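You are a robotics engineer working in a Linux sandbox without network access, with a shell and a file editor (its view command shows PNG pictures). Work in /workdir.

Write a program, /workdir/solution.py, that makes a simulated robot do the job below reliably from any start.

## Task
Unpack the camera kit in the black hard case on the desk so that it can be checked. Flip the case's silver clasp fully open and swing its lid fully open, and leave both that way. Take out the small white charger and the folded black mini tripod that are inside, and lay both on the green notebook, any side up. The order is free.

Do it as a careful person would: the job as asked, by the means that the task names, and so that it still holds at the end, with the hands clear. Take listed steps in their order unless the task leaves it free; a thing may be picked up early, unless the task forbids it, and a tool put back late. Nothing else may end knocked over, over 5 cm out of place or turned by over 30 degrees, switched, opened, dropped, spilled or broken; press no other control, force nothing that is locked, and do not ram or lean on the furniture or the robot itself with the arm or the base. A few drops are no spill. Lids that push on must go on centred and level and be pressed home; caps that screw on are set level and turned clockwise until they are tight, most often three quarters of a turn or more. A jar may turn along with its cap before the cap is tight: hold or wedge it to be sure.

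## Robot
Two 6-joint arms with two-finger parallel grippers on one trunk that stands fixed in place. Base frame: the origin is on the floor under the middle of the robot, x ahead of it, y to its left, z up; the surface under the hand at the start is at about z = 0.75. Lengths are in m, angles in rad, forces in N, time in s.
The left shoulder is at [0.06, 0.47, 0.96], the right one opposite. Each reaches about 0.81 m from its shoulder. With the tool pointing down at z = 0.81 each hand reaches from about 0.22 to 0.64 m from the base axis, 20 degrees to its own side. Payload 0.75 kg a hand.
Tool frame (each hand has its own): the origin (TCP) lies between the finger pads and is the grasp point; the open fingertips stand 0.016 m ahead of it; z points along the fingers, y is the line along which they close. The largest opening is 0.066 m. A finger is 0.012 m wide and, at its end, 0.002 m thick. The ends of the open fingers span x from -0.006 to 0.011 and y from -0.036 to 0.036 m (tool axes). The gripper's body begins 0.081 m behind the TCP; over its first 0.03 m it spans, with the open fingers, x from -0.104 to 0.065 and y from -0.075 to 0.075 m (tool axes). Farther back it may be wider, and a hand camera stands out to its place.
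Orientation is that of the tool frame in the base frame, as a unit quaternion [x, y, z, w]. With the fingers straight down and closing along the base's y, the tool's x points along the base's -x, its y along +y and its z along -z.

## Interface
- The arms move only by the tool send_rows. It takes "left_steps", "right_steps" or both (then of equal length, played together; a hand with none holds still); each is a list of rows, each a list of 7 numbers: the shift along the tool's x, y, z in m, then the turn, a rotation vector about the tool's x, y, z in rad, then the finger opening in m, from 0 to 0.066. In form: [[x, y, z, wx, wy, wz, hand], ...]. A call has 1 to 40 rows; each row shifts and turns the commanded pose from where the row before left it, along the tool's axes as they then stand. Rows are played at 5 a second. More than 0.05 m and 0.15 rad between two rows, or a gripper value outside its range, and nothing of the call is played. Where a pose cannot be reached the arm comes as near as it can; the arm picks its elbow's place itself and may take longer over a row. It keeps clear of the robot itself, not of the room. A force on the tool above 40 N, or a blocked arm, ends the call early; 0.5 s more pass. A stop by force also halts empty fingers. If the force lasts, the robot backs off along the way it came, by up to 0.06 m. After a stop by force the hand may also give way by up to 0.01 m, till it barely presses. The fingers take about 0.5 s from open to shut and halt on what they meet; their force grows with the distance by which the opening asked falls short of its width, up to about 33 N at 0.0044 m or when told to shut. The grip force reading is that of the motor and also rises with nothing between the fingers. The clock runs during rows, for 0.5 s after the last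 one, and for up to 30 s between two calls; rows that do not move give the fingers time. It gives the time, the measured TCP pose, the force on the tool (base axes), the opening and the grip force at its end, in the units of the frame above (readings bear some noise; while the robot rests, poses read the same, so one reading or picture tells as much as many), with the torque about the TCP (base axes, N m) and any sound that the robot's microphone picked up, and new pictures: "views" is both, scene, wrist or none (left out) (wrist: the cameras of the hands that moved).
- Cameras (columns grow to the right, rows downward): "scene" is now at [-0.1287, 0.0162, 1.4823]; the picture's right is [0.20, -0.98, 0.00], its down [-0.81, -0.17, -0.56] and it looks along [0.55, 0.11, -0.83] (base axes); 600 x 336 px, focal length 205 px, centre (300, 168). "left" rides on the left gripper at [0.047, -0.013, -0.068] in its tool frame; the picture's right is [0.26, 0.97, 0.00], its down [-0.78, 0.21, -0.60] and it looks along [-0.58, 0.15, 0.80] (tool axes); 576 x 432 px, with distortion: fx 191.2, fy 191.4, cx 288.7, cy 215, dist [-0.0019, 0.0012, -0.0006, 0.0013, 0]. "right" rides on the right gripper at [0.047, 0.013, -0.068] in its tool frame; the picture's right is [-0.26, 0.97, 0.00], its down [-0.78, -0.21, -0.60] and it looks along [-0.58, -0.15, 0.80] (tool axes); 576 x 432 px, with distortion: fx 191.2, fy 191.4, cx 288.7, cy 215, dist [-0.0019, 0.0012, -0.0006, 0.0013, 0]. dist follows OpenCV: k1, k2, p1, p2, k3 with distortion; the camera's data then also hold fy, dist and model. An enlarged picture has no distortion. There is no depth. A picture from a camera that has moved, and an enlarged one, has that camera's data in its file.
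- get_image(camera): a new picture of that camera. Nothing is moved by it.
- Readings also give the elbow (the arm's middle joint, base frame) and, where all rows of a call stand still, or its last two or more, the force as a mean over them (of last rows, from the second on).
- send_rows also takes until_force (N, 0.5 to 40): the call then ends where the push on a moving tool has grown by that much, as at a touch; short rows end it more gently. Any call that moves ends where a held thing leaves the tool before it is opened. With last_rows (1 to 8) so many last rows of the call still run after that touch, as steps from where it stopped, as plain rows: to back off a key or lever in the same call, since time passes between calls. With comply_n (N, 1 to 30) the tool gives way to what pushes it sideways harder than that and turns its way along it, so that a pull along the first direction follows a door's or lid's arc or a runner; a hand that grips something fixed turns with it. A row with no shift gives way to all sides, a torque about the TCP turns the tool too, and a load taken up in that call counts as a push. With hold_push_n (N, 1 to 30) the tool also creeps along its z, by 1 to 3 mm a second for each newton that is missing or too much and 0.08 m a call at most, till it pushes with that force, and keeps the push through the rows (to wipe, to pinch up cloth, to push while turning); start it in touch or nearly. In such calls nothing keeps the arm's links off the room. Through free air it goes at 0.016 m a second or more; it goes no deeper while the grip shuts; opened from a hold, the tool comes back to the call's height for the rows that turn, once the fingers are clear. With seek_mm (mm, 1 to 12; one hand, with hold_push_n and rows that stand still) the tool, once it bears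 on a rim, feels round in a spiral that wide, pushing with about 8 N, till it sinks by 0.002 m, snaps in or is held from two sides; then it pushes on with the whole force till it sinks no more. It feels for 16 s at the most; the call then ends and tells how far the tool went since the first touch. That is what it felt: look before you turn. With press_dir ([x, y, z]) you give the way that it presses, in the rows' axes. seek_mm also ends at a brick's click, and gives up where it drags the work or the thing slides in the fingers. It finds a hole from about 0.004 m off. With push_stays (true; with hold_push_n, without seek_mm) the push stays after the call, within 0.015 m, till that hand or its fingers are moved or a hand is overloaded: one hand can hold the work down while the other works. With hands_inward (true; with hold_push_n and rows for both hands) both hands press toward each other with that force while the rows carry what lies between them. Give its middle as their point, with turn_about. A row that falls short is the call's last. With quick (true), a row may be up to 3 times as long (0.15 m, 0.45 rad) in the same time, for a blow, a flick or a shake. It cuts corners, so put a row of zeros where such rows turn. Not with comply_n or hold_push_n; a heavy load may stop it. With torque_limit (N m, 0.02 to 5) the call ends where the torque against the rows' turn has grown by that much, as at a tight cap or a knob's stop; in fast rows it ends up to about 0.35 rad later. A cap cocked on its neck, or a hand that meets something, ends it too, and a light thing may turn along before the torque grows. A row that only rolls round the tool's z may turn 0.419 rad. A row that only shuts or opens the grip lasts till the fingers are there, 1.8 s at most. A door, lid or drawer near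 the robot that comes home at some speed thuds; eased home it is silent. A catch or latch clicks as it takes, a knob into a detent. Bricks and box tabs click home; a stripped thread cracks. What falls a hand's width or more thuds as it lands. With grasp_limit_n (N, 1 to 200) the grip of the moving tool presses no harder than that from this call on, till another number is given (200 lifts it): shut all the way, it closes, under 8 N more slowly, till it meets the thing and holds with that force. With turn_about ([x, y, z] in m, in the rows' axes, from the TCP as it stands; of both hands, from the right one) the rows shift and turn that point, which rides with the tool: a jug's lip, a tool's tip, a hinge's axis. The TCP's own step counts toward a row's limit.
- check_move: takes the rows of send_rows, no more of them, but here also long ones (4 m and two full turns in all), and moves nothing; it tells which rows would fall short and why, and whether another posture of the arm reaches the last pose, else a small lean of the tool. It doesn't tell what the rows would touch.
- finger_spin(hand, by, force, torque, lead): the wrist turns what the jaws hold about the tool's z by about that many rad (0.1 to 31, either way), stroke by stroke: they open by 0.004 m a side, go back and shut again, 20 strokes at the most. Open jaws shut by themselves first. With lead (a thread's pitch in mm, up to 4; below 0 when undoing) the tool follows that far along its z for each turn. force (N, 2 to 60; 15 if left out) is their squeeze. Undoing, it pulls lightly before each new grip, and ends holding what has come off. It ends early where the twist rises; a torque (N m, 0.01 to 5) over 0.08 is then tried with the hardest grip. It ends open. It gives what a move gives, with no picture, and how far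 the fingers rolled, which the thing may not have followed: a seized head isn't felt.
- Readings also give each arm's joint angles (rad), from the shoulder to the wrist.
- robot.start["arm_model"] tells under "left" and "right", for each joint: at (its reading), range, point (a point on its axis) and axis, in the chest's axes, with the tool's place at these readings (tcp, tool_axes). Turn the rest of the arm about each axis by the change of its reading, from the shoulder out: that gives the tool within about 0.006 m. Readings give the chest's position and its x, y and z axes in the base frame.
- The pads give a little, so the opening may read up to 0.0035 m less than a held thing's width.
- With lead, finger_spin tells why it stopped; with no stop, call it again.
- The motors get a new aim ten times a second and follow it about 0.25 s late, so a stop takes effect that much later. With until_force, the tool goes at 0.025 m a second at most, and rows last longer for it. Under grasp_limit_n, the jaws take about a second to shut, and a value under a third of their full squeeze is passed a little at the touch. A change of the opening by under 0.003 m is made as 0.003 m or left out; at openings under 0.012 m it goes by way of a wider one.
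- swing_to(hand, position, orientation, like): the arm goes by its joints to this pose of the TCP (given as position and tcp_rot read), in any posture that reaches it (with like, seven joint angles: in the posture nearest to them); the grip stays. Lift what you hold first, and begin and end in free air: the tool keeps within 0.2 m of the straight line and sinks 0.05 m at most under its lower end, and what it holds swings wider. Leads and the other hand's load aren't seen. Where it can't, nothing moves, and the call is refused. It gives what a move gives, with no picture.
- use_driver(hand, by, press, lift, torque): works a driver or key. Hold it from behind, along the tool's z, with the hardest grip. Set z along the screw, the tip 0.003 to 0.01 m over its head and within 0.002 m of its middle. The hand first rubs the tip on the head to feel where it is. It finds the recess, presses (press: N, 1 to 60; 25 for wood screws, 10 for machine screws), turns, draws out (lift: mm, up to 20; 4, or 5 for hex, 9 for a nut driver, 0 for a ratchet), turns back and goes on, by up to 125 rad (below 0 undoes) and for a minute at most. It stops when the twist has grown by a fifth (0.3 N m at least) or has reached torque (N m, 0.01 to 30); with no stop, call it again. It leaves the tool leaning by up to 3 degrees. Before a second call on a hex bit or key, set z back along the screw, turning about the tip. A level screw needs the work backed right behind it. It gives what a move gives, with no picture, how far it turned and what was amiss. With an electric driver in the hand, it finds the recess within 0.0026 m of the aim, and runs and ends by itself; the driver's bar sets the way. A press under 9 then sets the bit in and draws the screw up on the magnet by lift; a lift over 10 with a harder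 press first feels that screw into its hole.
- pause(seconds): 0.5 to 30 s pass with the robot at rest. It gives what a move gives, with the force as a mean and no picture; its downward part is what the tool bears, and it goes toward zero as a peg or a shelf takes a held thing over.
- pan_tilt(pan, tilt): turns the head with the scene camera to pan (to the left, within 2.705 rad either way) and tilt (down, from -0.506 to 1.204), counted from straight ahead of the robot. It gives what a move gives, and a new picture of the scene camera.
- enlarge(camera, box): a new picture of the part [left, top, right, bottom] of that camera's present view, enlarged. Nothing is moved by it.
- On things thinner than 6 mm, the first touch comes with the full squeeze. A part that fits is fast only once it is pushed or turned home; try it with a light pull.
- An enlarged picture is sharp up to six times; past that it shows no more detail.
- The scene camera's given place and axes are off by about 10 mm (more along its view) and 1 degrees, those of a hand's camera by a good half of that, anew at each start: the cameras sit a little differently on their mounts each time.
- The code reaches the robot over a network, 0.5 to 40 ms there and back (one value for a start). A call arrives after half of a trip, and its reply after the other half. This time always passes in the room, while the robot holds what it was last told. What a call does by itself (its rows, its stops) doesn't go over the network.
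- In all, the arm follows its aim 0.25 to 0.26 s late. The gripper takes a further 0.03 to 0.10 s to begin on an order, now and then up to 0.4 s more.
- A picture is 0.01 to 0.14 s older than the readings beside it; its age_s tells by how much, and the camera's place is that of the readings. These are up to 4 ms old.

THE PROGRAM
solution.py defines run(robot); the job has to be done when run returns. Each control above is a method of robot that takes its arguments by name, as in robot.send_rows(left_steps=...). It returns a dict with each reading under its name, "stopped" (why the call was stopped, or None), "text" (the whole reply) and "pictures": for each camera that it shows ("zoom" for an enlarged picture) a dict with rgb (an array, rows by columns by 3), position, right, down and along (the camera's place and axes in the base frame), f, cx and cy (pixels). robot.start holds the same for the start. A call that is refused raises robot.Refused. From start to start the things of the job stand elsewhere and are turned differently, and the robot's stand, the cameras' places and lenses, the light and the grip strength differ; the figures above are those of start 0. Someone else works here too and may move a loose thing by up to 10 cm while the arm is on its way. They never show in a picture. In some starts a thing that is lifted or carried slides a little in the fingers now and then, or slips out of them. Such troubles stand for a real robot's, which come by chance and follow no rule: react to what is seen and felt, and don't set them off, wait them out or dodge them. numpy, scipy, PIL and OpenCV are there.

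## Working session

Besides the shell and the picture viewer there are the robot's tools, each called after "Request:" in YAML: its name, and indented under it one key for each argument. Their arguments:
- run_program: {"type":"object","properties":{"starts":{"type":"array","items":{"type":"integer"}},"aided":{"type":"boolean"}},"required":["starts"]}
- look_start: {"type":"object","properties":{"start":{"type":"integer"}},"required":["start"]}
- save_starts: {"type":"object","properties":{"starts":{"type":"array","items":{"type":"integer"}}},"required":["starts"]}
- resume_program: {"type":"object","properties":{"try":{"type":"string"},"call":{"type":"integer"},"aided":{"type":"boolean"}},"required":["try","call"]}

Start 0 reads:
time: 0.0
left_position: [0.2647, 0.1188, 1.1242]
left_tcp_rot: [0.001, 1.0, 0.005, -0.003]
left_force: [-0.1, -0.5, 1.2]
left_wrist_torque: [0.05, 0.03, -0.01]
left_opening: 0.0659
left_gripper_force: 0.0
left_joint angles: [1.042, 0.209, 0.0, 1.08, 0.002, 1.864, 1.042]
left_elbow: [0.1211, 0.3658, 1.2409]
right_position: [0.2667, -0.1139, 1.1246]
right_tcp_rot: [-0.001, 1.0, -0.005, -0.003]
right_force: [-0.4, 0.6, 0.2]
right_wrist_torque: [-0.01, 0.01, -0.01]
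right_opening: 0.0659
right_gripper_force: 0.0
right_joint angles: [1.045, 0.232, 0.0, 1.047, 0.0, 1.873, 1.042]
right_elbow: [0.1241, -0.3599, 1.2382]
chest position: [0.0001, -0.0001, 0.9598]
chest axes: [[1.0, -0.0002, 0.0], [0.0002, 1.0, 0.0], [0.0, 0.0, 1.0]]
head pan, tilt: [0.204, 0.972]
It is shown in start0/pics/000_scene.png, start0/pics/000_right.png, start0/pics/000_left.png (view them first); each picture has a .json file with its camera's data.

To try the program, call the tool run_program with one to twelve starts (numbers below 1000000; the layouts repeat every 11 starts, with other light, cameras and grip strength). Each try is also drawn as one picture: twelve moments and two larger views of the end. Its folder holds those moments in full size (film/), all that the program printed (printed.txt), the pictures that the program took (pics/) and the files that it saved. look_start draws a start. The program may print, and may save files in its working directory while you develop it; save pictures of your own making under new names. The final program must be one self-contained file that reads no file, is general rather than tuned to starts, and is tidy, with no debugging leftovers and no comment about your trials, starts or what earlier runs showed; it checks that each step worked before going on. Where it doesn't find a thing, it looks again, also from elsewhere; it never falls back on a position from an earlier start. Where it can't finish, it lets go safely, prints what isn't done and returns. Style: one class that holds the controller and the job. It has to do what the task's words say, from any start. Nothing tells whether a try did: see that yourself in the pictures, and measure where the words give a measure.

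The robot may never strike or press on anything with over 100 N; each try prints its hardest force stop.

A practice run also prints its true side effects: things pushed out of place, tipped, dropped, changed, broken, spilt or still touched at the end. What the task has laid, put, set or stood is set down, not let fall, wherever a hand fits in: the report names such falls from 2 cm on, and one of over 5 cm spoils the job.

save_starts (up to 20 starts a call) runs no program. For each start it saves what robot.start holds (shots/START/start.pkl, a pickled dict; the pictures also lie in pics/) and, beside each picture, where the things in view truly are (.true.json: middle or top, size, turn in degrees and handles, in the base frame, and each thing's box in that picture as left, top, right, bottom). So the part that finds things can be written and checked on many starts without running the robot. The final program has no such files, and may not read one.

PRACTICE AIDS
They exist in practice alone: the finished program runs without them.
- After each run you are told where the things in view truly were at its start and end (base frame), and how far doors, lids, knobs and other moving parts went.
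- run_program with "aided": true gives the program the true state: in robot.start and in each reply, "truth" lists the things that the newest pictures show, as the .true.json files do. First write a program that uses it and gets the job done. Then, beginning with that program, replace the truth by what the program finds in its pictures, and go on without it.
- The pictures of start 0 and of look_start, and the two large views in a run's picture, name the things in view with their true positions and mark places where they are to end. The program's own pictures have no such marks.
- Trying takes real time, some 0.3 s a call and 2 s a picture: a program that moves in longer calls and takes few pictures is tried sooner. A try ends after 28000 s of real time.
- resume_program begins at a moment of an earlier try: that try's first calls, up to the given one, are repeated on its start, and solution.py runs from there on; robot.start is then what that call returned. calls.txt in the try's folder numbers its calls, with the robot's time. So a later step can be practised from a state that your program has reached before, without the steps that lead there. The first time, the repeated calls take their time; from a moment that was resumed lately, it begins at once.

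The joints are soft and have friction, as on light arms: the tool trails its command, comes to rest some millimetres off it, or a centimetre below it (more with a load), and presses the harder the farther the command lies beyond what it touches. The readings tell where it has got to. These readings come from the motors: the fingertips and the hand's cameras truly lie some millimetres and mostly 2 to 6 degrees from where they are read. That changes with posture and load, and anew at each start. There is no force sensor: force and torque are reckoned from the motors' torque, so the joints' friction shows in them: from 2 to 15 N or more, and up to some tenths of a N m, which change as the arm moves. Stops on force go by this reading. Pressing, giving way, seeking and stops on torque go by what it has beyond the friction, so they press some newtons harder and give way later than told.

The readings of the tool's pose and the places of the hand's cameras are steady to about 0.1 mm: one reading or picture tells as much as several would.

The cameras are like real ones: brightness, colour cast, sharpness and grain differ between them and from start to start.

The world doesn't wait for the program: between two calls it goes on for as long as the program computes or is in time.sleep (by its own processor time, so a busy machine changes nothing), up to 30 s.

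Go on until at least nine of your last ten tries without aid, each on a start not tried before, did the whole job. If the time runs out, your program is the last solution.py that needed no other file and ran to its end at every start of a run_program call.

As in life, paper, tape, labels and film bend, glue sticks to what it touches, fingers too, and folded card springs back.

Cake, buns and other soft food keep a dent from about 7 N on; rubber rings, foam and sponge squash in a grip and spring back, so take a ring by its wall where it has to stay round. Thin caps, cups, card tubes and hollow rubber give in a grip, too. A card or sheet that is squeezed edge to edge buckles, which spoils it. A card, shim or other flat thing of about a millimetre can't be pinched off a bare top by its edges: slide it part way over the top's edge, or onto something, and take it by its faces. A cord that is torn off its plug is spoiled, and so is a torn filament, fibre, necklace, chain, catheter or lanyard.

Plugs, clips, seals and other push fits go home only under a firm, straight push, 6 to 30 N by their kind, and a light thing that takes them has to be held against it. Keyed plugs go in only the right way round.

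```bash
cd /workdir; ls -laR . | head -50; cat start0/pics/*.json; nproc; free -g; python3 -c "import numpy, scipy, cv2, PIL; print(numpy.__version__, scipy.__version__, cv2.__version__)"; pip list 2>/dev/null
```

```text
.:
total 16
drwxr-xr-x  4 agent agent 4096 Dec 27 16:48 .
drwxr-xr-x 22 root  root  4096 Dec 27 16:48 ..
drwxr-xr-x  2 agent agent 4096 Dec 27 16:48 pics
drwxr-xr-x  3 agent agent 4096 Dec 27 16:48 start0

./pics:
total 8
drwxr-xr-x 2 agent agent 4096 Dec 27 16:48 .
drwxr-xr-x 4 agent agent 4096 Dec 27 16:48 ..

./start0:
total 12
drwxr-xr-x 3 agent agent 4096 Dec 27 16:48 .
drwxr-xr-x 4 agent agent 4096 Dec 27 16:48 ..
drwxr-xr-x 2 agent agent 4096 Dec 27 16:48 pics

./start0/pics:
total 1016
drwxr-xr-x 2 agent agent   4096 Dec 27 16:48 .
drwxr-xr-x 3 agent agent   4096 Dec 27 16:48 ..
-rw-r--r-- 1 agent agent    276 Jan  1  1970 000_left.json
-rw-r--r-- 1 agent agent 378134 Jan  1  1970 000_left.png
-rw-r--r-- 1 agent agent    280 Jan  1  1970 000_right.json
-rw-r--r-- 1 agent agent 354092 Jan  1  1970 000_right.png
-rw-r--r-- 1 agent agent    197 Jan  1  1970 000_scene.json
-rw-r--r-- 1 agent agent 280691 Jan  1  1970 000_scene.png
{"position": [0.2182, 0.1055, 1.1924], "right": [-0.2556, 0.9667, 0.0121], "down": [0.7806, 0.199, 0.5924], "along": [0.5703, 0.1609, -0.8055], "f": 191.2, "cx": 288.7, "cy": 215.0, "fy": 191.4, "dist": [-0.0019, 0.0012, -0.0006, 0.0013, 0], "model": "radial", "age_s": 0.039}{"position": [0.2196, -0.1006, 1.1918], "right": [0.2543, 0.9671, -0.0105], "down": [0.7795, -0.1985, 0.5941], "along": [0.5724, -0.1593, -0.8044], "f": 191.2, "cx": 288.7, "cy": 215.0, "fy": 191.4, "dist": [-0.0019, 0.0012, -0.0006, 0.0013, 0], "model": "radial", "age_s": 0.042}{"position": [-0.1287, 0.0162, 1.4823], "right": [0.2021, -0.9794, 0.0],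 "down": [-0.809, -0.167, -0.5635], "along": [0.5519, 0.1139, -0.8261], "f": 204.6, "cx": 300.0, "cy": 168.0, "age_s": 0.023}2
               total        used        free      shared  buff/cache   available
Mem:               3           0           3           0           0           3
Swap:              0           0           0
2.3.5 1.16.1 4.12.0
```

View /workdir/start0/pics/000_scene.png

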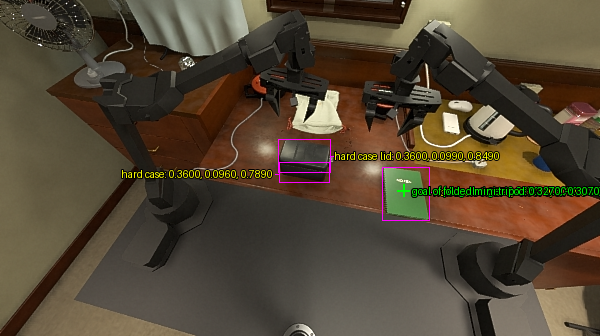

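View /workdir/start0/pics/000_right.png

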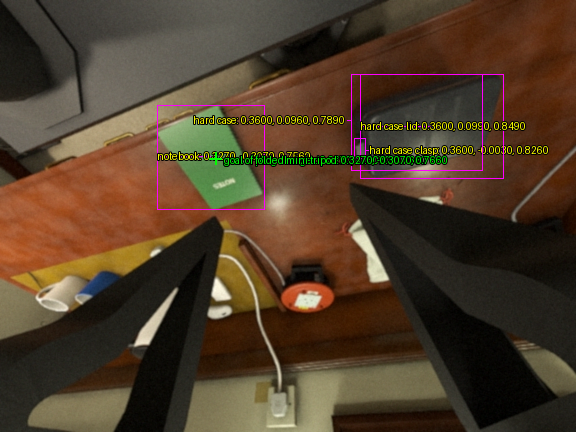

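View /workdir/start0/pics/000_left.png

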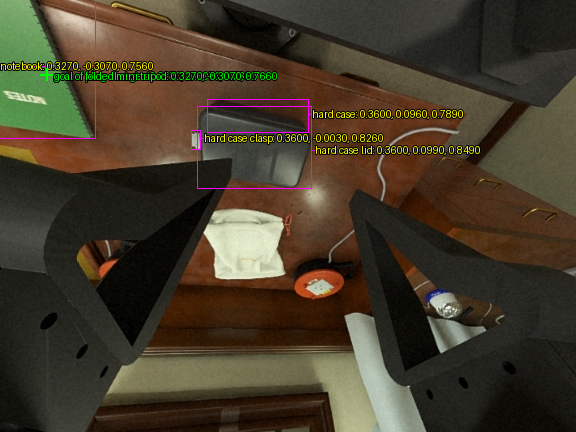

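Request:
save_starts:
  starts: [0,1,2,3,4,5,6,7,8,9,10,11,12,13,14,15,16,17,18,19]

```text
shots/0: start.pkl, pics/000_scene.true.json, pics/000_right.true.json, pics/000_left.true.json
shots/1: start.pkl, pics/000_scene.true.json, pics/000_right.true.json, pics/000_left.true.json
shots/2: start.pkl, pics/000_scene.true.json, pics/000_right.true.json, pics/000_left.true.json
shots/3: start.pkl, pics/000_scene.true.json, pics/000_right.true.json, pics/000_left.true.json
shots/4: start.pkl, pics/000_scene.true.json, pics/000_right.true.json, pics/000_left.true.json
shots/5: start.pkl, pics/000_scene.true.json, pics/000_right.true.json, pics/000_left.true.json
shots/6: start.pkl, pics/000_scene.true.json, pics/000_right.true.json, pics/000_left.true.json
shots/7: start.pkl, pics/000_scene.true.json, pics/000_right.true.json, pics/000_left.true.json
shots/8: start.pkl, pics/000_scene.true.json, pics/000_right.true.json, pics/000_left.true.json
shots/9: start.pkl, pics/000_scene.true.json, pics/000_right.true.json, pics/000_left.true.json
shots/10: start.pkl, pics/000_scene.true.json, pics/000_right.true.json, pics/000_left.true.json
shots/11: start.pkl, pics/000_scene.true.json, pics/000_right.true.json, pics/000_left.true.json
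shots/12: start.pkl, pics/000_scene.true.json, pics/000_right.true.json, pics/000_left.true.json
shots/13: start.pkl, pics/000_scene.true.json, pics/000_right.true.json, pics/000_left.true.json
shots/14: start.pkl, pics/000_scene.true.json, pics/000_right.true.json, pics/000_left.true.json
shots/15: start.pkl, pics/000_scene.true.json, pics/000_right.true.json, pics/000_left.true.json
shots/16: start.pkl, pics/000_scene.true.json, pics/000_right.true.json, pics/000_left.true.json
shots/17: start.pkl, pics/000_scene.true.json, pics/000_right.true.json, pics/000_left.true.json
shots/18: start.pkl, pics/000_scene.true.json, pics/000_right.true.json, pics/000_left.true.json
shots/19: start.pkl, pics/000_scene.true.json, pics/000_right.true.json, pics/000_left.true.json
```

```bash
cd /workdir; ls shots/0 shots/0/pics; cat shots/0/pics/*.true.json; python3 -c "
import pickle
d=pickle.load(open('shots/0/start.pkl','rb'))
for k,v in d.items():
    if k=='pictures':
        for c,p in v.items(): print(c,{a:(b if a!='rgb' else b.shape) for a,b in p.items()})
    else: print(k,':',v)
"
```

```text
shots/0:
pics
start.pkl

shots/0/pics:
000_left.json
000_left.png
000_left.true.json
000_right.json
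000_right.png
000_right.true.json
000_scene.json
000_scene.png
000_scene.true.json
{"time_s": 0.0, "things": [{"name": "hard case clasp", "centre": [0.36, -0.003, 0.826], "handles": [[0.36, -0.009, 0.839]], "moves": "turns", "axis": [1.0, 0.0, 0.0], "pivot": [0.36, 0.0, 0.813], "now": 0.0, "shut_open": [0.0, 100.0], "box": [191, 130, 200, 149]}, {"name": "hard case lid", "centre": [0.36, 0.099, 0.849], "handles": [[0.36, 0.0, 0.834]], "moves": "turns", "axis": [-1.0, 0.0, 0.0], "pivot": [0.36, 0.196, 0.829], "now": -0.0, "shut_open": [0.0, 115.0], "box": [197, 106, 311, 188]}, {"name": "notebook", "centre": [0.327, -0.307, 0.756], "size": [0.155, 0.21, 0.013], "yaw": -88.0, "tilt": 0, "foot_top_z": [0.75, 0.763], "box": [-4, -7, 95, 138]}, {"name": "hard case", "centre": [0.36, 0.096, 0.789], "size": [0.115, 0.198, 0.079], "yaw": 0.0, "tilt": 0, "foot_top_z": [0.75, 0.829], "box": [207, 99, 308, 132]}]}{"time_s": 0.0, "things": [{"name": "hard case clasp", "centre": [0.36, -0.003, 0.826], "handles": [[0.36, -0.009, 0.839]], "moves": "turns", "axis": [1.0, 0.0, 0.0], "pivot": [0.36, 0.0, 0.813], "now": 0.0, "shut_open": [0.0, 100.0], "box": [354, 138, 365, 158]}, {"name": "hard case lid", "centre": [0.36, 0.099, 0.849], "handles": [[0.36, 0.0, 0.834]], "moves": "turns", "axis": [-1.0, 0.0, 0.0], "pivot": [0.36, 0.196, 0.829], "now": -0.0, "shut_open": [0.0, 115.0], "box": [360, 74, 503, 178]}, {"name": "notebook", "centre": [0.327, -0.307, 0.756], "size": [0.155, 0.21, 0.013], "yaw": -88.0, "tilt": 0, "foot_top_z": [0.75, 0.763], "box": [157, 105, 264, 209]}, {"name": "hard case", "centre": [0.36, 0.096, 0.789], "size": [0.115, 0.198, 0.079], "yaw": 0.0, "tilt": 0, "foot_top_z": [0.75, 0.829], "box": [351, 74, 482, 170]}]}{"time_s": 0.0, "things": [{"name": "hard case clasp",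 "centre": [0.36, -0.003, 0.826], "handles": [[0.36, -0.009, 0.839]], "moves": "turns", "axis": [1.0, 0.0, 0.0], "pivot": [0.36, 0.0, 0.813], "now": 0.0, "shut_open": [0.0, 100.0]}, {"name": "hard case lid", "centre": [0.36, 0.099, 0.849], "handles": [[0.36, 0.0, 0.834]], "moves": "turns", "axis": [-1.0, 0.0, 0.0], "pivot": [0.36, 0.196, 0.829], "now": -0.0, "shut_open": [0.0, 115.0], "box": [278, 139, 330, 172]}, {"name": "notebook", "centre": [0.327, -0.307, 0.756], "size": [0.155, 0.21, 0.013], "yaw": -88.0, "tilt": 0, "foot_top_z": [0.75, 0.763], "box": [382, 167, 429, 220]}, {"name": "hard case", "centre": [0.36, 0.096, 0.789], "size": [0.115, 0.198, 0.079], "yaw": 0.0, "tilt": 0, "foot_top_z": [0.75, 0.829], "box": [279, 162, 329, 182]}]}stopped : None
text : time: 0.0
left_position: [0.2647, 0.1188, 1.1242]
left_tcp_rot: [0.001, 1.0, 0.005, -0.003]
left_force: [-0.1, -0.5, 1.2]
left_wrist_torque: [0.05, 0.03, -0.01]
left_opening: 0.0659
left_gripper_force: 0.0
left_joint angles: [1.042, 0.209, 0.0, 1.08, 0.002, 1.864, 1.042]
left_elbow: [0.1211, 0.3658, 1.2409]
right_position: [0.2667, -0.1139, 1.1246]
right_tcp_rot: [-0.001, 1.0, -0.005, -0.003]
right_force: [-0.4, 0.6, 0.2]
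right_wrist_torque: [-0.01, 0.01, -0.01]
right_opening: 0.0659
right_gripper_force: 0.0
right_joint angles: [1.045, 0.232, 0.0, 1.047, 0.0, 1.873, 1.042]
right_elbow: [0.1241, -0.3599, 1.2382]
chest position: [0.0001, -0.0001, 0.9598]
chest axes: [[1.0, -0.0002, 0.0], [0.0002, 1.0, 0.0], [0.0, 0.0, 1.0]]
head pan, tilt: [0.204, 0.972]
time : 0.0
left_position : [0.2647, 0.1188, 1.1242]
left_tcp_rot : [0.001, 1.0, 0.005, -0.003]
left_force : [-0.1, -0.5, 1.2]
left_wrist_torque : [0.05, 0.03, -0.01]
left_opening : 0.0659
left_gripper_force : 0.0
left_joint angles : [1.042, 0.209, 0.0, 1.08, 0.002, 1.864, 1.042]
left_elbow : [0.1211, 0.3658, 1.2409]
right_position : [0.2667, -0.1139, 1.1246]
right_tcp_rot : [-0.001, 1.0, -0.005, -0.003]
right_force : [-0.4, 0.6, 0.2]
right_wrist_torque : [-0.01, 0.01, -0.01]
right_opening : 0.0659
right_gripper_force : 0.0
right_joint angles : [1.045, 0.232, 0.0, 1.047, 0.0, 1.873, 1.042]
right_elbow : [0.1241, -0.3599, 1.2382]
chest position : [0.0001, -0.0001, 0.9598]
chest axes : [[1.0, -0.0002, 0.0], [0.0002, 1.0, 0.0], [0.0, 0.0, 1.0]]
head pan, tilt : [0.204, 0.972]
scene {'position': array([-0.1287,  0.0162,  1.4823]), 'right': array([ 0.2021, -0.9794,  0.    ]), 'down': array([-0.809 , -0.167 , -0.5635]), 'along': array([ 0.5519,  0.1139, -0.8261]), 'f': 204.6, 'cx': 300.0, 'cy': 168.0, 'age_s': 0.023, 'rgb': (336, 600, 3)}
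right {'position': array([ 0.2196, -0.1006,  1.1918]), 'right': array([ 0.2543,  0.9671, -0.0105]), 'down': array([ 0.7795, -0.1985,  0.5941]), 'along': array([ 0.5724, -0.1593, -0.8044]), 'f': 191.2, 'cx': 288.7, 'cy': 215.0, 'fy': 191.4, 'dist': array([-0.0019,  0.0012, -0.0006,  0.0013,  0.    ]), 'model': 'radial', 'age_s': 0.042, 'rgb': (432, 576, 3)}
left {'position': array([0.2182, 0.1055, 1.1924]), 'right': array([-0.2556,  0.9667,  0.0121]), 'down': array([0.7806, 0.199 , 0.5924]), 'along': array([ 0.5703,  0.1609, -0.8055]), 'f': 191.2, 'cx': 288.7, 'cy': 215.0, 'fy': 191.4, 'dist': array([-0.0019,  0.0012, -0.0006,  0.0013,  0.    ]), 'model': 'radial', 'age_s': 0.039, 'rgb': (432, 576, 3)}
arm_model : {'left': {'at': [1.04231, 0.20979, 0.0, 1.08088, 0.00244, 1.86401, 1.04126], 'range': [[-3.05433, 3.05433], [-1.81514, 1.22173], [0.0, 0.0], [0.03491, 3.10669], [-3.05433, 3.05433], [-1.8326, 2.19911], [-3.05433, 3.05433]], 'point': [[0.06, 0.47, -0.048], [0.06, 0.47, 0.0], [0.06, 0.47, 0.0], [0.1209, 0.3658, 0.281], [0.2178, 0.1998, 0.3363], [0.2662, 0.1168, 0.364], [0.2653, 0.1178, 0.2592]], 'axis': [[0.0, 0.0, -1.0], [0.8636, 0.5042, 0.0], [0.0, 0.0, 0.0], [0.8636, 0.5042, 0.0], [-0.4846, 0.8299, -0.2765], [0.8639, 0.5036, -0.0024], [0.0086, -0.0101, 0.9999]], 'slides': [False, False, False, False, False, False, False], 'tcp': [0.2646, 0.1188, 0.1642], 'tool_axes': [[-1.0, 0.001, 0.0078], [0.001, 0.9999, 0.0101], [-0.0078, 0.0101, -0.9999]]}, 'right': {'at': [1.04458, 0.23178, 0.0, 1.0479, 0.00052, 1.87361, 1.04283], 'range': [[-3.05433, 3.05433], [-1.81514, 1.22173], [0.0, 0.0], [0.03491, 3.10669], [-3.05433, 3.05433], [-1.8326, 2.19911], [-3.05433, 3.05433]], 'point': [[0.06, -0.47, -0.0481], [0.06, -0.47, 0.0], [0.06, -0.47, 0.0], [0.1237, -0.3603, 0.2783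], [0.2199, -0.1946, 0.3357], [0.2681, -0.1118, 0.3644], [0.2674, -0.1128, 0.2597]], 'axis': [[0.0, 0.0, 1.0], [-0.8647, 0.5023, 0.0], [0.0, 0.0, 0.0], [-0.8647, 0.5023, 0.0], [0.4811, 0.8283, 0.287], [-0.8648, 0.5021, 0.0005], [-0.0064, -0.0099, -0.9999]], 'slides': [False, False, False, False, False, False, False], 'tcp': [0.2669, -0.1138, 0.1647], 'tool_axes': [[-1.0, -0.0011, 0.0056], [-0.0012, 1.0, -0.0099], [-0.0056, -0.0099, -0.9999]]}}
```

```bash
cd /workdir; mkdir -p tools viz; cat > tools/truths.py <<'E'
import json,glob,pickle
for s in range(20):
    th={}
    for c in ['scene','left','right']:
        for t in json.load(open(f'shots/{s}/pics/000_{c}.true.json'))['things']:
            th[t['name']]=t
    d=pickle.load(open(f'shots/{s}/start.pkl','rb'))
    print('---',s,d['left_position'],d['right_position'],d['head pan, tilt'],d['chest position'], d['pictures']['scene']['position'], d['pictures']['scene']['f'], d['pictures']['left']['f'])
    for n,t in sorted(th.items()):
        print('  ',n,{k:v for k,v in t.items() if k not in('name','box','moves','now','tilt')})
E
python3 tools/truths.py
python3 -c "
from PIL import Image
W=Image.new('RGB',(1800,336*4))
for s in range(12):
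    W.paste(Image.open(f'shots/{s}/pics/000_scene.png'),((s%3)*600,(s//3)*336))
W.save('viz/scenes.png')
"
```

```text
--- 0 [0.2647, 0.1188, 1.1242] [0.2667, -0.1139, 1.1246] [0.204, 0.972] [0.0001, -0.0001, 0.9598] [-0.1287  0.0162  1.4823] 204.6 191.2
   hard case {'centre': [0.36, 0.096, 0.789], 'size': [0.115, 0.198, 0.079], 'yaw': 0.0, 'foot_top_z': [0.75, 0.829]}
   hard case clasp {'centre': [0.36, -0.003, 0.826], 'handles': [[0.36, -0.009, 0.839]], 'axis': [1.0, 0.0, 0.0], 'pivot': [0.36, 0.0, 0.813], 'shut_open': [0.0, 100.0]}
   hard case lid {'centre': [0.36, 0.099, 0.849], 'handles': [[0.36, 0.0, 0.834]], 'axis': [-1.0, 0.0, 0.0], 'pivot': [0.36, 0.196, 0.829], 'shut_open': [0.0, 115.0]}
   notebook {'centre': [0.327, -0.307, 0.756], 'size': [0.155, 0.21, 0.013], 'yaw': -88.0, 'foot_top_z': [0.75, 0.763]}
--- 1 [0.2883, 0.2057, 1.1251] [0.285, -0.0567, 1.1235] [0.014, 1.131] [-0.0, -0.0, 0.9601] [-1.3960e-01  9.0000e-04  1.4706e+00] 212.9 191.2
   hard case {'centre': [0.36, 0.146, 0.789], 'size': [0.115, 0.198, 0.079], 'yaw': 0.0, 'foot_top_z': [0.75, 0.829]}
   hard case clasp {'centre': [0.36, 0.047, 0.826], 'handles': [[0.36, 0.041, 0.839]], 'axis': [1.0, 0.0, 0.0], 'pivot': [0.36, 0.05, 0.813], 'shut_open': [0.0, 100.0]}
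   hard case lid {'centre': [0.36, 0.149, 0.849], 'handles': [[0.36, 0.05, 0.834]], 'axis': [-1.0, 0.0, 0.0], 'pivot': [0.36, 0.246, 0.829], 'shut_open': [0.0, 115.0]}
   notebook {'centre': [0.326, -0.221, 0.756], 'size': [0.155, 0.21, 0.013], 'yaw': 159.0, 'foot_top_z': [0.75, 0.763]}
--- 2 [0.2586, 0.1319, 1.1253] [0.2681, -0.1107, 1.1245] [0.134, 1.028] [-0.0, 0.0, 0.96] [-0.132   0.0101  1.4778] 241.4 191.2
   hard case {'centre': [0.36, 0.096, 0.789], 'size': [0.115, 0.198, 0.079], 'yaw': 0.0, 'foot_top_z': [0.75, 0.829]}
   hard case clasp {'centre': [0.36, -0.003, 0.826], 'handles': [[0.36, -0.009, 0.839]], 'axis': [1.0, 0.0, 0.0], 'pivot': [0.36, 0.0, 0.813], 'shut_open': [0.0, 100.0]}
   hard case lid {'centre': [0.36, 0.099, 0.849], 'handles': [[0.36, 0.0, 0.834]], 'axis': [-1.0, 0.0, 0.0], 'pivot': [0.36, 0.196, 0.829], 'shut_open': [0.0, 115.0]}
   notebook {'centre': [0.397, -0.291, 0.756], 'size': [0.155, 0.21, 0.013], 'yaw': -7.0, 'foot_top_z': [0.75, 0.763]}
--- 3 [0.3037, 0.1838, 1.1513] [0.2806, -0.075, 1.1241] [0.099, 0.859] [0.0, 0.0, 0.9599] [-0.1199  0.0087  1.4917] 218.5 191.2
   hard case {'centre': [0.36, 0.146, 0.789], 'size': [0.115, 0.198, 0.079], 'yaw': 0.0, 'foot_top_z': [0.75, 0.829]}
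   hard case clasp {'centre': [0.36, 0.047, 0.826], 'handles': [[0.36, 0.041, 0.839]], 'axis': [1.0, 0.0, 0.0], 'pivot': [0.36, 0.05, 0.813], 'shut_open': [0.0, 100.0]}
   hard case lid {'centre': [0.36, 0.149, 0.849], 'handles': [[0.36, 0.05, 0.834]], 'axis': [-1.0, 0.0, 0.0], 'pivot': [0.36, 0.246, 0.829], 'shut_open': [0.0, 115.0]}
   notebook {'centre': [0.364, -0.16, 0.756], 'size': [0.155, 0.21, 0.013], 'yaw': -124.0, 'foot_top_z': [0.75, 0.763]}
--- 4 [0.2873, 0.2077, 1.1651] [0.2867, -0.0443, 1.123] [0.279, 1.112] [-0.0, -0.0, 0.9602] [-0.1408  0.0189  1.4718] 209.6 191.2
   hard case {'centre': [0.36, 0.146, 0.789], 'size': [0.115, 0.198, 0.079], 'yaw': 0.0, 'foot_top_z': [0.75, 0.829]}
   hard case clasp {'centre': [0.36, 0.047, 0.826], 'handles': [[0.36, 0.041, 0.839]], 'axis': [1.0, 0.0, 0.0], 'pivot': [0.36, 0.05, 0.813], 'shut_open': [0.0, 100.0]}
   hard case lid {'centre': [0.36, 0.149, 0.849], 'handles': [[0.36, 0.05, 0.834]], 'axis': [-1.0, 0.0, 0.0], 'pivot': [0.36, 0.246, 0.829], 'shut_open': [0.0, 115.0]}
   notebook {'centre': [0.36, -0.249, 0.756], 'size': [0.155, 0.21, 0.013], 'yaw': -139.0, 'foot_top_z': [0.75, 0.763]}
--- 5 [0.2984, 0.1907, 1.125] [0.3008, -0.47, 1.1582] [-0.143, 0.941] [-0.0002, 0.0, 0.9602] [-0.1192 -0.0126  1.4757] 222.1 191.2
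   hard case {'centre': [0.41, 0.146, 0.789], 'size': [0.115, 0.198, 0.079], 'yaw': 0.0, 'foot_top_z': [0.75, 0.829]}
   hard case clasp {'centre': [0.41, 0.047, 0.826], 'handles': [[0.41, 0.041, 0.839]], 'axis': [1.0, 0.0, 0.0], 'pivot': [0.41, 0.05, 0.813], 'shut_open': [0.0, 100.0]}
   hard case lid {'centre': [0.41, 0.149, 0.849], 'handles': [[0.41, 0.05, 0.834]], 'axis': [-1.0, 0.0, 0.0], 'pivot': [0.41, 0.246, 0.829], 'shut_open': [0.0, 115.0]}
   notebook {'centre': [0.345, -0.189, 0.756], 'size': [0.155, 0.21, 0.013], 'yaw': -21.0, 'foot_top_z': [0.75, 0.763]}
--- 6 [0.3009, 0.1868, 1.125] [0.2797, -0.078, 1.1237] [-0.04, 0.986] [-0.0002, -0.0001, 0.9601] [-0.1282 -0.0032  1.4812] 259.4 191.2
   hard case {'centre': [0.36, 0.146, 0.789], 'size': [0.115, 0.198, 0.079], 'yaw': 0.0, 'foot_top_z': [0.75, 0.829]}
   hard case clasp {'centre': [0.36, 0.047, 0.826], 'handles': [[0.36, 0.041, 0.839]], 'axis': [1.0, 0.0, 0.0], 'pivot': [0.36, 0.05, 0.813], 'shut_open': [0.0, 100.0]}
   hard case lid {'centre': [0.36, 0.149, 0.849], 'handles': [[0.36, 0.05, 0.834]], 'axis': [-1.0, 0.0, 0.0], 'pivot': [0.36, 0.246, 0.829], 'shut_open': [0.0, 115.0]}
   notebook {'centre': [0.305, -0.18, 0.756], 'size': [0.155, 0.21, 0.013], 'yaw': -169.0, 'foot_top_z': [0.75, 0.763]}
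--- 7 [0.3061, 0.179, 1.1245] [0.2596, -0.1294, 1.1248] [-0.185, 0.935] [0.0001, 0.0001, 0.9599] [-0.1259 -0.0152  1.4853] 238.8 191.2
   hard case {'centre': [0.36, 0.096, 0.789], 'size': [0.115, 0.198, 0.079], 'yaw': 0.0, 'foot_top_z': [0.75, 0.829]}
   hard case clasp {'centre': [0.36, -0.003, 0.826], 'handles': [[0.36, -0.009, 0.839]], 'axis': [1.0, 0.0, 0.0], 'pivot': [0.36, 0.0, 0.813], 'shut_open': [0.0, 100.0]}
   hard case lid {'centre': [0.36, 0.099, 0.849], 'handles': [[0.36, 0.0, 0.834]], 'axis': [-1.0, 0.0, 0.0], 'pivot': [0.36, 0.196, 0.829], 'shut_open': [0.0, 115.0]}
   notebook {'centre': [0.318, -0.336, 0.756], 'size': [0.155, 0.21, 0.013], 'yaw': -144.0, 'foot_top_z': [0.75, 0.763]}
--- 8 [0.2611, 0.127, 1.1242] [0.2688, -0.1103, 1.1244] [-0.016, 1.021] [0.0001, -0.0002, 0.9601] [-1.3070e-01 -1.2000e-03  1.4784e+00] 200.3 191.2
   hard case {'centre': [0.36, 0.096, 0.789], 'size': [0.115, 0.198, 0.079], 'yaw': 0.0, 'foot_top_z': [0.75, 0.829]}
   hard case clasp {'centre': [0.36, -0.003, 0.826], 'handles': [[0.36, -0.009, 0.839]], 'axis': [1.0, 0.0, 0.0], 'pivot': [0.36, 0.0, 0.813], 'shut_open': [0.0, 100.0]}
   hard case lid {'centre': [0.36, 0.099, 0.849], 'handles': [[0.36, 0.0, 0.834]], 'axis': [-1.0, 0.0, 0.0], 'pivot': [0.36, 0.196, 0.829], 'shut_open': [0.0, 115.0]}
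   notebook {'centre': [0.344, -0.303, 0.756], 'size': [0.155, 0.21, 0.013], 'yaw': 131.0, 'foot_top_z': [0.75, 0.763]}
--- 9 [0.2685, 0.1087, 1.1248] [0.2813, -0.0723, 1.1243] [-0.209, 1.08] [-0.0001, -0.0, 0.9599] [-0.137  -0.0149  1.474 ] 265.1 191.2
   hard case {'centre': [0.36, 0.096, 0.789], 'size': [0.115, 0.198, 0.079], 'yaw': 0.0, 'foot_top_z': [0.75, 0.829]}
   hard case clasp {'centre': [0.36, -0.003, 0.826], 'handles': [[0.36, -0.009, 0.839]], 'axis': [1.0, 0.0, 0.0], 'pivot': [0.36, 0.0, 0.813], 'shut_open': [0.0, 100.0]}
   hard case lid {'centre': [0.36, 0.099, 0.849], 'handles': [[0.36, 0.0, 0.834]], 'axis': [-1.0, 0.0, 0.0], 'pivot': [0.36, 0.196, 0.829], 'shut_open': [0.0, 115.0]}
   notebook {'centre': [0.3, -0.221, 0.756], 'size': [0.155, 0.21, 0.013], 'yaw': -21.0, 'foot_top_z': [0.75, 0.763]}
--- 10 [0.2949, 0.1968, 1.125] [0.2821, -0.0669, 1.1242] [0.014, 1.082] [0.0001, -0.0, 0.96] [-1.356e-01  1.100e-03  1.474e+00] 247.8 191.2
   hard case {'centre': [0.36, 0.146, 0.789], 'size': [0.115, 0.198, 0.079], 'yaw': 0.0, 'foot_top_z': [0.75, 0.829]}
   hard case clasp {'centre': [0.36, 0.047, 0.826], 'handles': [[0.36, 0.041, 0.839]], 'axis': [1.0, 0.0, 0.0], 'pivot': [0.36, 0.05, 0.813], 'shut_open': [0.0, 100.0]}
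   hard case lid {'centre': [0.36, 0.149, 0.849], 'handles': [[0.36, 0.05, 0.834]], 'axis': [-1.0, 0.0, 0.0], 'pivot': [0.36, 0.246, 0.829], 'shut_open': [0.0, 115.0]}
   notebook {'centre': [0.295, -0.085, 0.756], 'size': [0.155, 0.21, 0.013], 'yaw': -170.0, 'foot_top_z': [0.75, 0.763]}
--- 11 [0.2585, 0.1317, 1.1242] [0.2699, -0.1065, 1.1244] [-0.272, 0.829] [-0.0, -0.0001, 0.96] [-0.1208 -0.024   1.4944] 248.2 191.2
   hard case {'centre': [0.36, 0.096, 0.789], 'size': [0.115, 0.198, 0.079], 'yaw': 0.0, 'foot_top_z': [0.75, 0.829]}
   hard case clasp {'centre': [0.36, -0.003, 0.826], 'handles': [[0.36, -0.009, 0.839]], 'axis': [1.0, 0.0, 0.0], 'pivot': [0.36, 0.0, 0.813], 'shut_open': [0.0, 100.0]}
   hard case lid {'centre': [0.36, 0.099, 0.849], 'handles': [[0.36, 0.0, 0.834]], 'axis': [-1.0, 0.0, 0.0], 'pivot': [0.36, 0.196, 0.829], 'shut_open': [0.0, 115.0]}
   notebook {'centre': [0.327, -0.307, 0.756], 'size': [0.155, 0.21, 0.013], 'yaw': -88.0, 'foot_top_z': [0.75, 0.763]}
--- 12 [0.2973, 0.1928, 1.1249] [0.2871, -0.0446, 1.1231] [0.045, 0.969] [-0.0001, -0.0, 0.96] [-0.127   0.0037  1.4825] 205.4 191.2
   hard case {'centre': [0.36, 0.146, 0.789], 'size': [0.115, 0.198, 0.079], 'yaw': 0.0, 'foot_top_z': [0.75, 0.829]}
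   hard case clasp {'centre': [0.36, 0.047, 0.826], 'handles': [[0.36, 0.041, 0.839]], 'axis': [1.0, 0.0, 0.0], 'pivot': [0.36, 0.05, 0.813], 'shut_open': [0.0, 100.0]}
   hard case lid {'centre': [0.36, 0.149, 0.849], 'handles': [[0.36, 0.05, 0.834]], 'axis': [-1.0, 0.0, 0.0], 'pivot': [0.36, 0.246, 0.829], 'shut_open': [0.0, 115.0]}
   notebook {'centre': [0.326, -0.221, 0.756], 'size': [0.155, 0.21, 0.013], 'yaw': 159.0, 'foot_top_z': [0.75, 0.763]}
--- 13 [0.3083, 0.1748, 1.125] [0.2765, -0.0884, 1.124] [0.059, 1.093] [0.0001, -0.0001, 0.96] [-0.1366  0.0043  1.4732] 230.0 191.2
   hard case {'centre': [0.36, 0.096, 0.789], 'size': [0.115, 0.198, 0.079], 'yaw': 0.0, 'foot_top_z': [0.75, 0.829]}
   hard case clasp {'centre': [0.36, -0.003, 0.826], 'handles': [[0.36, -0.009, 0.839]], 'axis': [1.0, 0.0, 0.0], 'pivot': [0.36, 0.0, 0.813], 'shut_open': [0.0, 100.0]}
   hard case lid {'centre': [0.36, 0.099, 0.849], 'handles': [[0.36, 0.0, 0.834]], 'axis': [-1.0, 0.0, 0.0], 'pivot': [0.36, 0.196, 0.829], 'shut_open': [0.0, 115.0]}
   notebook {'centre': [0.397, -0.291, 0.756], 'size': [0.155, 0.21, 0.013], 'yaw': -7.0, 'foot_top_z': [0.75, 0.763]}
--- 14 [0.3054, 0.1805, 1.1248] [0.2856, -0.0534, 1.1239] [-0.194, 0.881] [0.0001, 0.0, 0.96] [-0.1224 -0.0165  1.4899] 222.7 191.2
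   hard case {'centre': [0.36, 0.146, 0.789], 'size': [0.115, 0.198, 0.079], 'yaw': 0.0, 'foot_top_z': [0.75, 0.829]}
   hard case clasp {'centre': [0.36, 0.047, 0.826], 'handles': [[0.36, 0.041, 0.839]], 'axis': [1.0, 0.0, 0.0], 'pivot': [0.36, 0.05, 0.813], 'shut_open': [0.0, 100.0]}
   hard case lid {'centre': [0.36, 0.149, 0.849], 'handles': [[0.36, 0.05, 0.834]], 'axis': [-1.0, 0.0, 0.0], 'pivot': [0.36, 0.246, 0.829], 'shut_open': [0.0, 115.0]}
   notebook {'centre': [0.364, -0.16, 0.756], 'size': [0.155, 0.21, 0.013], 'yaw': -124.0, 'foot_top_z': [0.75, 0.763]}
--- 15 [0.293, 0.1997, 1.1253] [0.3006, -0.4703, 1.158] [-0.002, 0.984] [-0.0001, -0.0001, 0.9599] [-1.2800e-01 -1.0000e-04  1.4813e+00] 222.1 191.2
   hard case {'centre': [0.36, 0.146, 0.789], 'size': [0.115, 0.198, 0.079], 'yaw': 0.0, 'foot_top_z': [0.75, 0.829]}
   hard case clasp {'centre': [0.36, 0.047, 0.826], 'handles': [[0.36, 0.041, 0.839]], 'axis': [1.0, 0.0, 0.0], 'pivot': [0.36, 0.05, 0.813], 'shut_open': [0.0, 100.0]}
   hard case lid {'centre': [0.36, 0.149, 0.849], 'handles': [[0.36, 0.05, 0.834]], 'axis': [-1.0, 0.0, 0.0], 'pivot': [0.36, 0.246, 0.829], 'shut_open': [0.0, 115.0]}
   notebook {'centre': [0.36, -0.249, 0.756], 'size': [0.155, 0.21, 0.013], 'yaw': -139.0, 'foot_top_z': [0.75, 0.763]}
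--- 16 [0.2903, 0.2033, 1.1251] [0.2839, -0.0612, 1.1234] [0.33, 0.859] [0.0001, 0.0001, 0.9602] [-0.1241  0.0284  1.4917] 225.1 191.2
   hard case {'centre': [0.41, 0.146, 0.789], 'size': [0.115, 0.198, 0.079], 'yaw': 0.0, 'foot_top_z': [0.75, 0.829]}
   hard case clasp {'centre': [0.41, 0.047, 0.826], 'handles': [[0.41, 0.041, 0.839]], 'axis': [1.0, 0.0, 0.0], 'pivot': [0.41, 0.05, 0.813], 'shut_open': [0.0, 100.0]}
   hard case lid {'centre': [0.41, 0.149, 0.849], 'handles': [[0.41, 0.05, 0.834]], 'axis': [-1.0, 0.0, 0.0], 'pivot': [0.41, 0.246, 0.829], 'shut_open': [0.0, 115.0]}
   notebook {'centre': [0.345, -0.189, 0.756], 'size': [0.155, 0.21, 0.013], 'yaw': -21.0, 'foot_top_z': [0.75, 0.763]}
--- 17 [0.2976, 0.1919, 1.1248] [0.2819, -0.0695, 1.1236] [0.051, 0.991] [-0.0001, 0.0001, 0.9599] [-0.1287  0.004   1.4807] 255.1 191.2
   hard case {'centre': [0.36, 0.146, 0.789], 'size': [0.115, 0.198, 0.079], 'yaw': 0.0, 'foot_top_z': [0.75, 0.829]}
   hard case clasp {'centre': [0.36, 0.047, 0.826], 'handles': [[0.36, 0.041, 0.839]], 'axis': [1.0, 0.0, 0.0], 'pivot': [0.36, 0.05, 0.813], 'shut_open': [0.0, 100.0]}
   hard case lid {'centre': [0.36, 0.149, 0.849], 'handles': [[0.36, 0.05, 0.834]], 'axis': [-1.0, 0.0, 0.0], 'pivot': [0.36, 0.246, 0.829], 'shut_open': [0.0, 115.0]}
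   notebook {'centre': [0.305, -0.18, 0.756], 'size': [0.155, 0.21, 0.013], 'yaw': -169.0, 'foot_top_z': [0.75, 0.763]}
--- 18 [0.264, 0.1199, 1.1243] [0.2674, -0.1119, 1.1244] [-0.056, 0.826] [-0.0, -0.0001, 0.9599] [-0.1175 -0.005   1.4947] 238.2 191.2
   hard case {'centre': [0.36, 0.096, 0.789], 'size': [0.115, 0.198, 0.079], 'yaw': 0.0, 'foot_top_z': [0.75, 0.829]}
   hard case clasp {'centre': [0.36, -0.003, 0.826], 'handles': [[0.36, -0.009, 0.839]], 'axis': [1.0, 0.0, 0.0], 'pivot': [0.36, 0.0, 0.813], 'shut_open': [0.0, 100.0]}
   hard case lid {'centre': [0.36, 0.099, 0.849], 'handles': [[0.36, 0.0, 0.834]], 'axis': [-1.0, 0.0, 0.0], 'pivot': [0.36, 0.196, 0.829], 'shut_open': [0.0, 115.0]}
   notebook {'centre': [0.318, -0.336, 0.756], 'size': [0.155, 0.21, 0.013], 'yaw': -144.0, 'foot_top_z': [0.75, 0.763]}
--- 19 [0.2715, 0.1026, 1.1239] [0.2673, -0.1139, 1.1247] [-0.007, 1.038] [-0.0001, 0.0001, 0.9599] [-1.3210e-01 -5.0000e-04  1.4771e+00] 237.2 191.2
   hard case {'centre': [0.36, 0.096, 0.789], 'size': [0.115, 0.198, 0.079], 'yaw': 0.0, 'foot_top_z': [0.75, 0.829]}
   hard case clasp {'centre': [0.36, -0.003, 0.826], 'handles': [[0.36, -0.009, 0.839]], 'axis': [1.0, 0.0, 0.0], 'pivot': [0.36, 0.0, 0.813], 'shut_open': [0.0, 100.0]}
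   hard case lid {'centre': [0.36, 0.099, 0.849], 'handles': [[0.36, 0.0, 0.834]], 'axis': [-1.0, 0.0, 0.0], 'pivot': [0.36, 0.196, 0.829], 'shut_open': [0.0, 115.0]}
   notebook {'centre': [0.344, -0.303, 0.756], 'size': [0.155, 0.21, 0.013], 'yaw': 131.0, 'foot_top_z': [0.75, 0.763]}
```

View /workdir/viz/scenes.png

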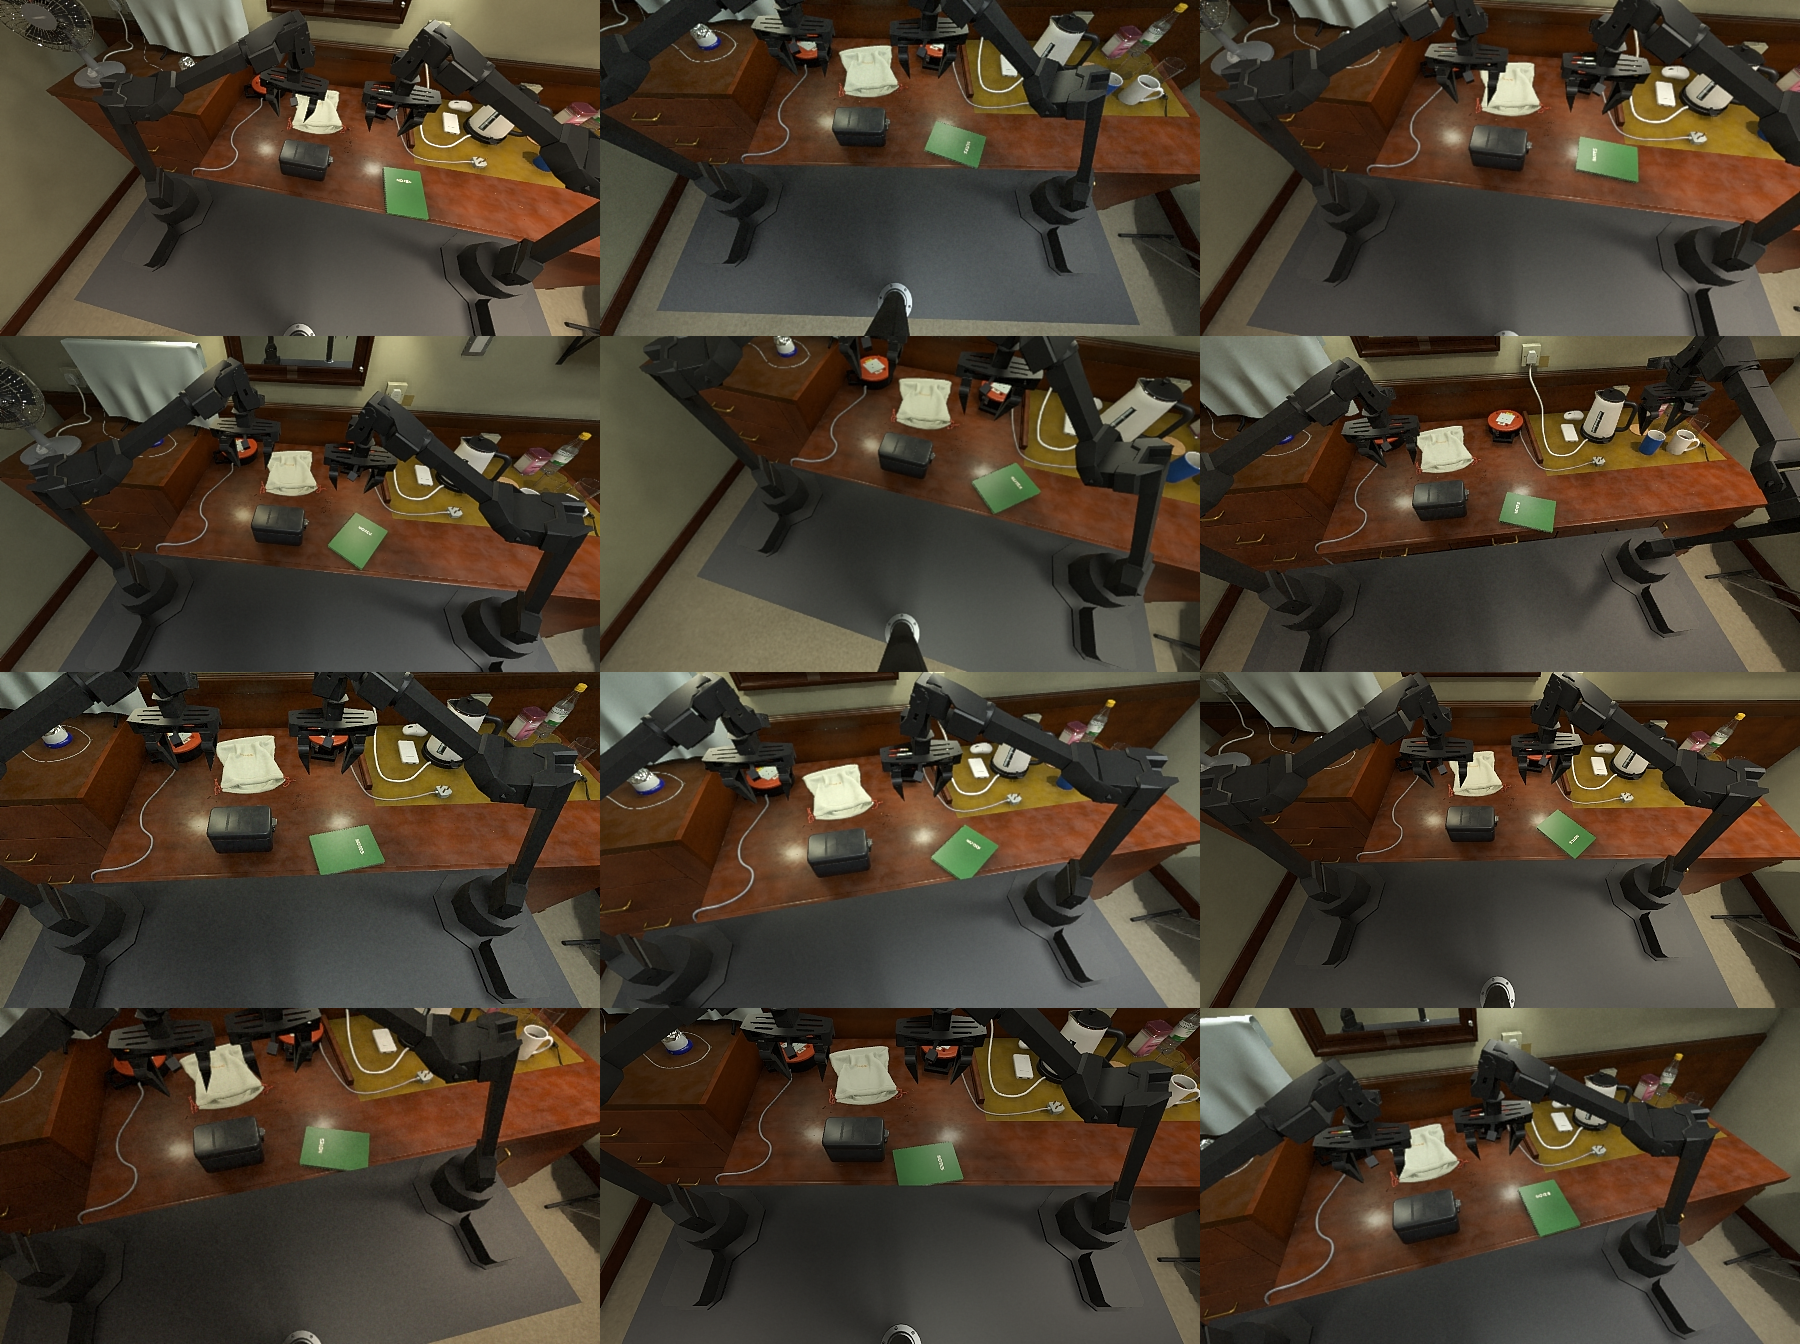

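```bash
cd /workdir; cat > solution.py <<'E'
import numpy as np, pickle
from scipy.spatial.transform import Rotation as Rot
from PIL import Image

def frame(z, y):
    z=np.array(z,float); z/=np.linalg.norm(z)
    y=np.array(y,float); y-=z*(y@z); y/=np.linalg.norm(y)
    return np.column_stack([np.cross(y,z),y,z])

class J:
    def __init__(s, robot):
        s.r=robot; s.last=robot.start
        s.cmd={h:s.pose(h) for h in('left','right')}
        s.grip={h:0.066 for h in('left','right')}
        s.n=0
    def pose(s,h):
        return np.array(s.last[h+'_position']), Rot.from_quat(s.last[h+'_tcp_rot']).as_matrix()
    def move(s,h,p,R,grip=None,step=0.04,views='none',**kw):
        p0,R0=s.cmd[h]
        if grip is not None: s.grip[h]=grip
        w=Rot.from_matrix(R0.T@R).as_rotvec()
        n=int(max(1,np.ceil(np.linalg.norm(p-p0)/step),np.ceil(np.linalg.norm(w)/0.13)))
        rows=[]
        Rc=R0
        for i in range(n):
            rows.append([*(Rc.T@(p-p0)/n),*(w/n),s.grip[h]])
            Rc=Rc@Rot.from_rotvec(w/n).as_matrix()
        rows=[[float(v) for v in r] for r in rows]
        s.last=s.r.send_rows(**{h+'_steps':rows},views=views,**kw)
        s.cmd[h]=(np.array(p),R)
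        pm,Rm=s.pose(h)
        print(h,'cmd',np.round(p,4),'err mm',np.round((pm-p)*1000,1),'rot err deg',np.round(np.degrees(Rot.from_matrix(Rm@R.T).as_rotvec()),2),s.last['stopped'],s.last[h+'_force'],s.last[h+'_joint angles'],s.last['time'])
        return s.last
    def save(s,rep,name):
        pickle.dump(rep,open(name+'.pkl','wb'))

def run(robot):
    j=J(robot)
    print([m for m in dir(robot) if not m.startswith('_')])
    r=robot.enlarge(camera='scene',box=[255,125,355,195]); print(r['text']); print({k:v for k,v in r['pictures']['zoom'].items() if k!='rgb'}, r['pictures']['zoom']['rgb'].shape)
    j.save(r,'z0')
    down=frame([0,0,-1],[0,1,0])
    j.move('left',np.array([0.28,0.33,1.1]),down)
    # right hand: camera toward the clasp
    R=frame([0,0,-1],[-1,0,0])
    j.move('right',np.array([0.36,-0.07,1.0]),R)
    r=j.move('right',np.array([0.36,-0.07,0.90]),R,views='both'); print(r['text']); j.save(r,'a1')
    r=j.move('right',np.array([0.36,-0.05,0.83]),R,views='both'); j.save(r,'a2')
    r=robot.enlarge(camera='right',box=[190,130,390,280]); j.save(r,'z2'); print({k:v for k,v in r['pictures']['zoom'].items() if k!='rgb'}, r['pictures']['zoom']['rgb'].shape)
    r=j.move('right',np.array([0.36,-0.05,0.83]),R,grip=0.0,views='both'); j.save(r,'a3')
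    r=j.move('right',np.array([0.36,-0.05,0.90]),R,grip=0.066)
    R=frame([0,0,-1],[0,1,0])
    r=j.move('right',np.array([0.30,-0.04,0.90]),R,views='both'); j.save(r,'a4')
    r=j.move('right',np.array([0.30,-0.05,0.83]),R,views='both'); j.save(r,'a5')
    r=robot.enlarge(camera='right',box=[250,130,450,280]); j.save(r,'z5')
    print(robot.check_move(right_steps=[[0,0,-0.1,0,0,0,0.06],[0,0,0,0,0,1.5,0.06],[-0.5,0,0,0,0,0,0.06]]))
E
```

```text
(no output)
```

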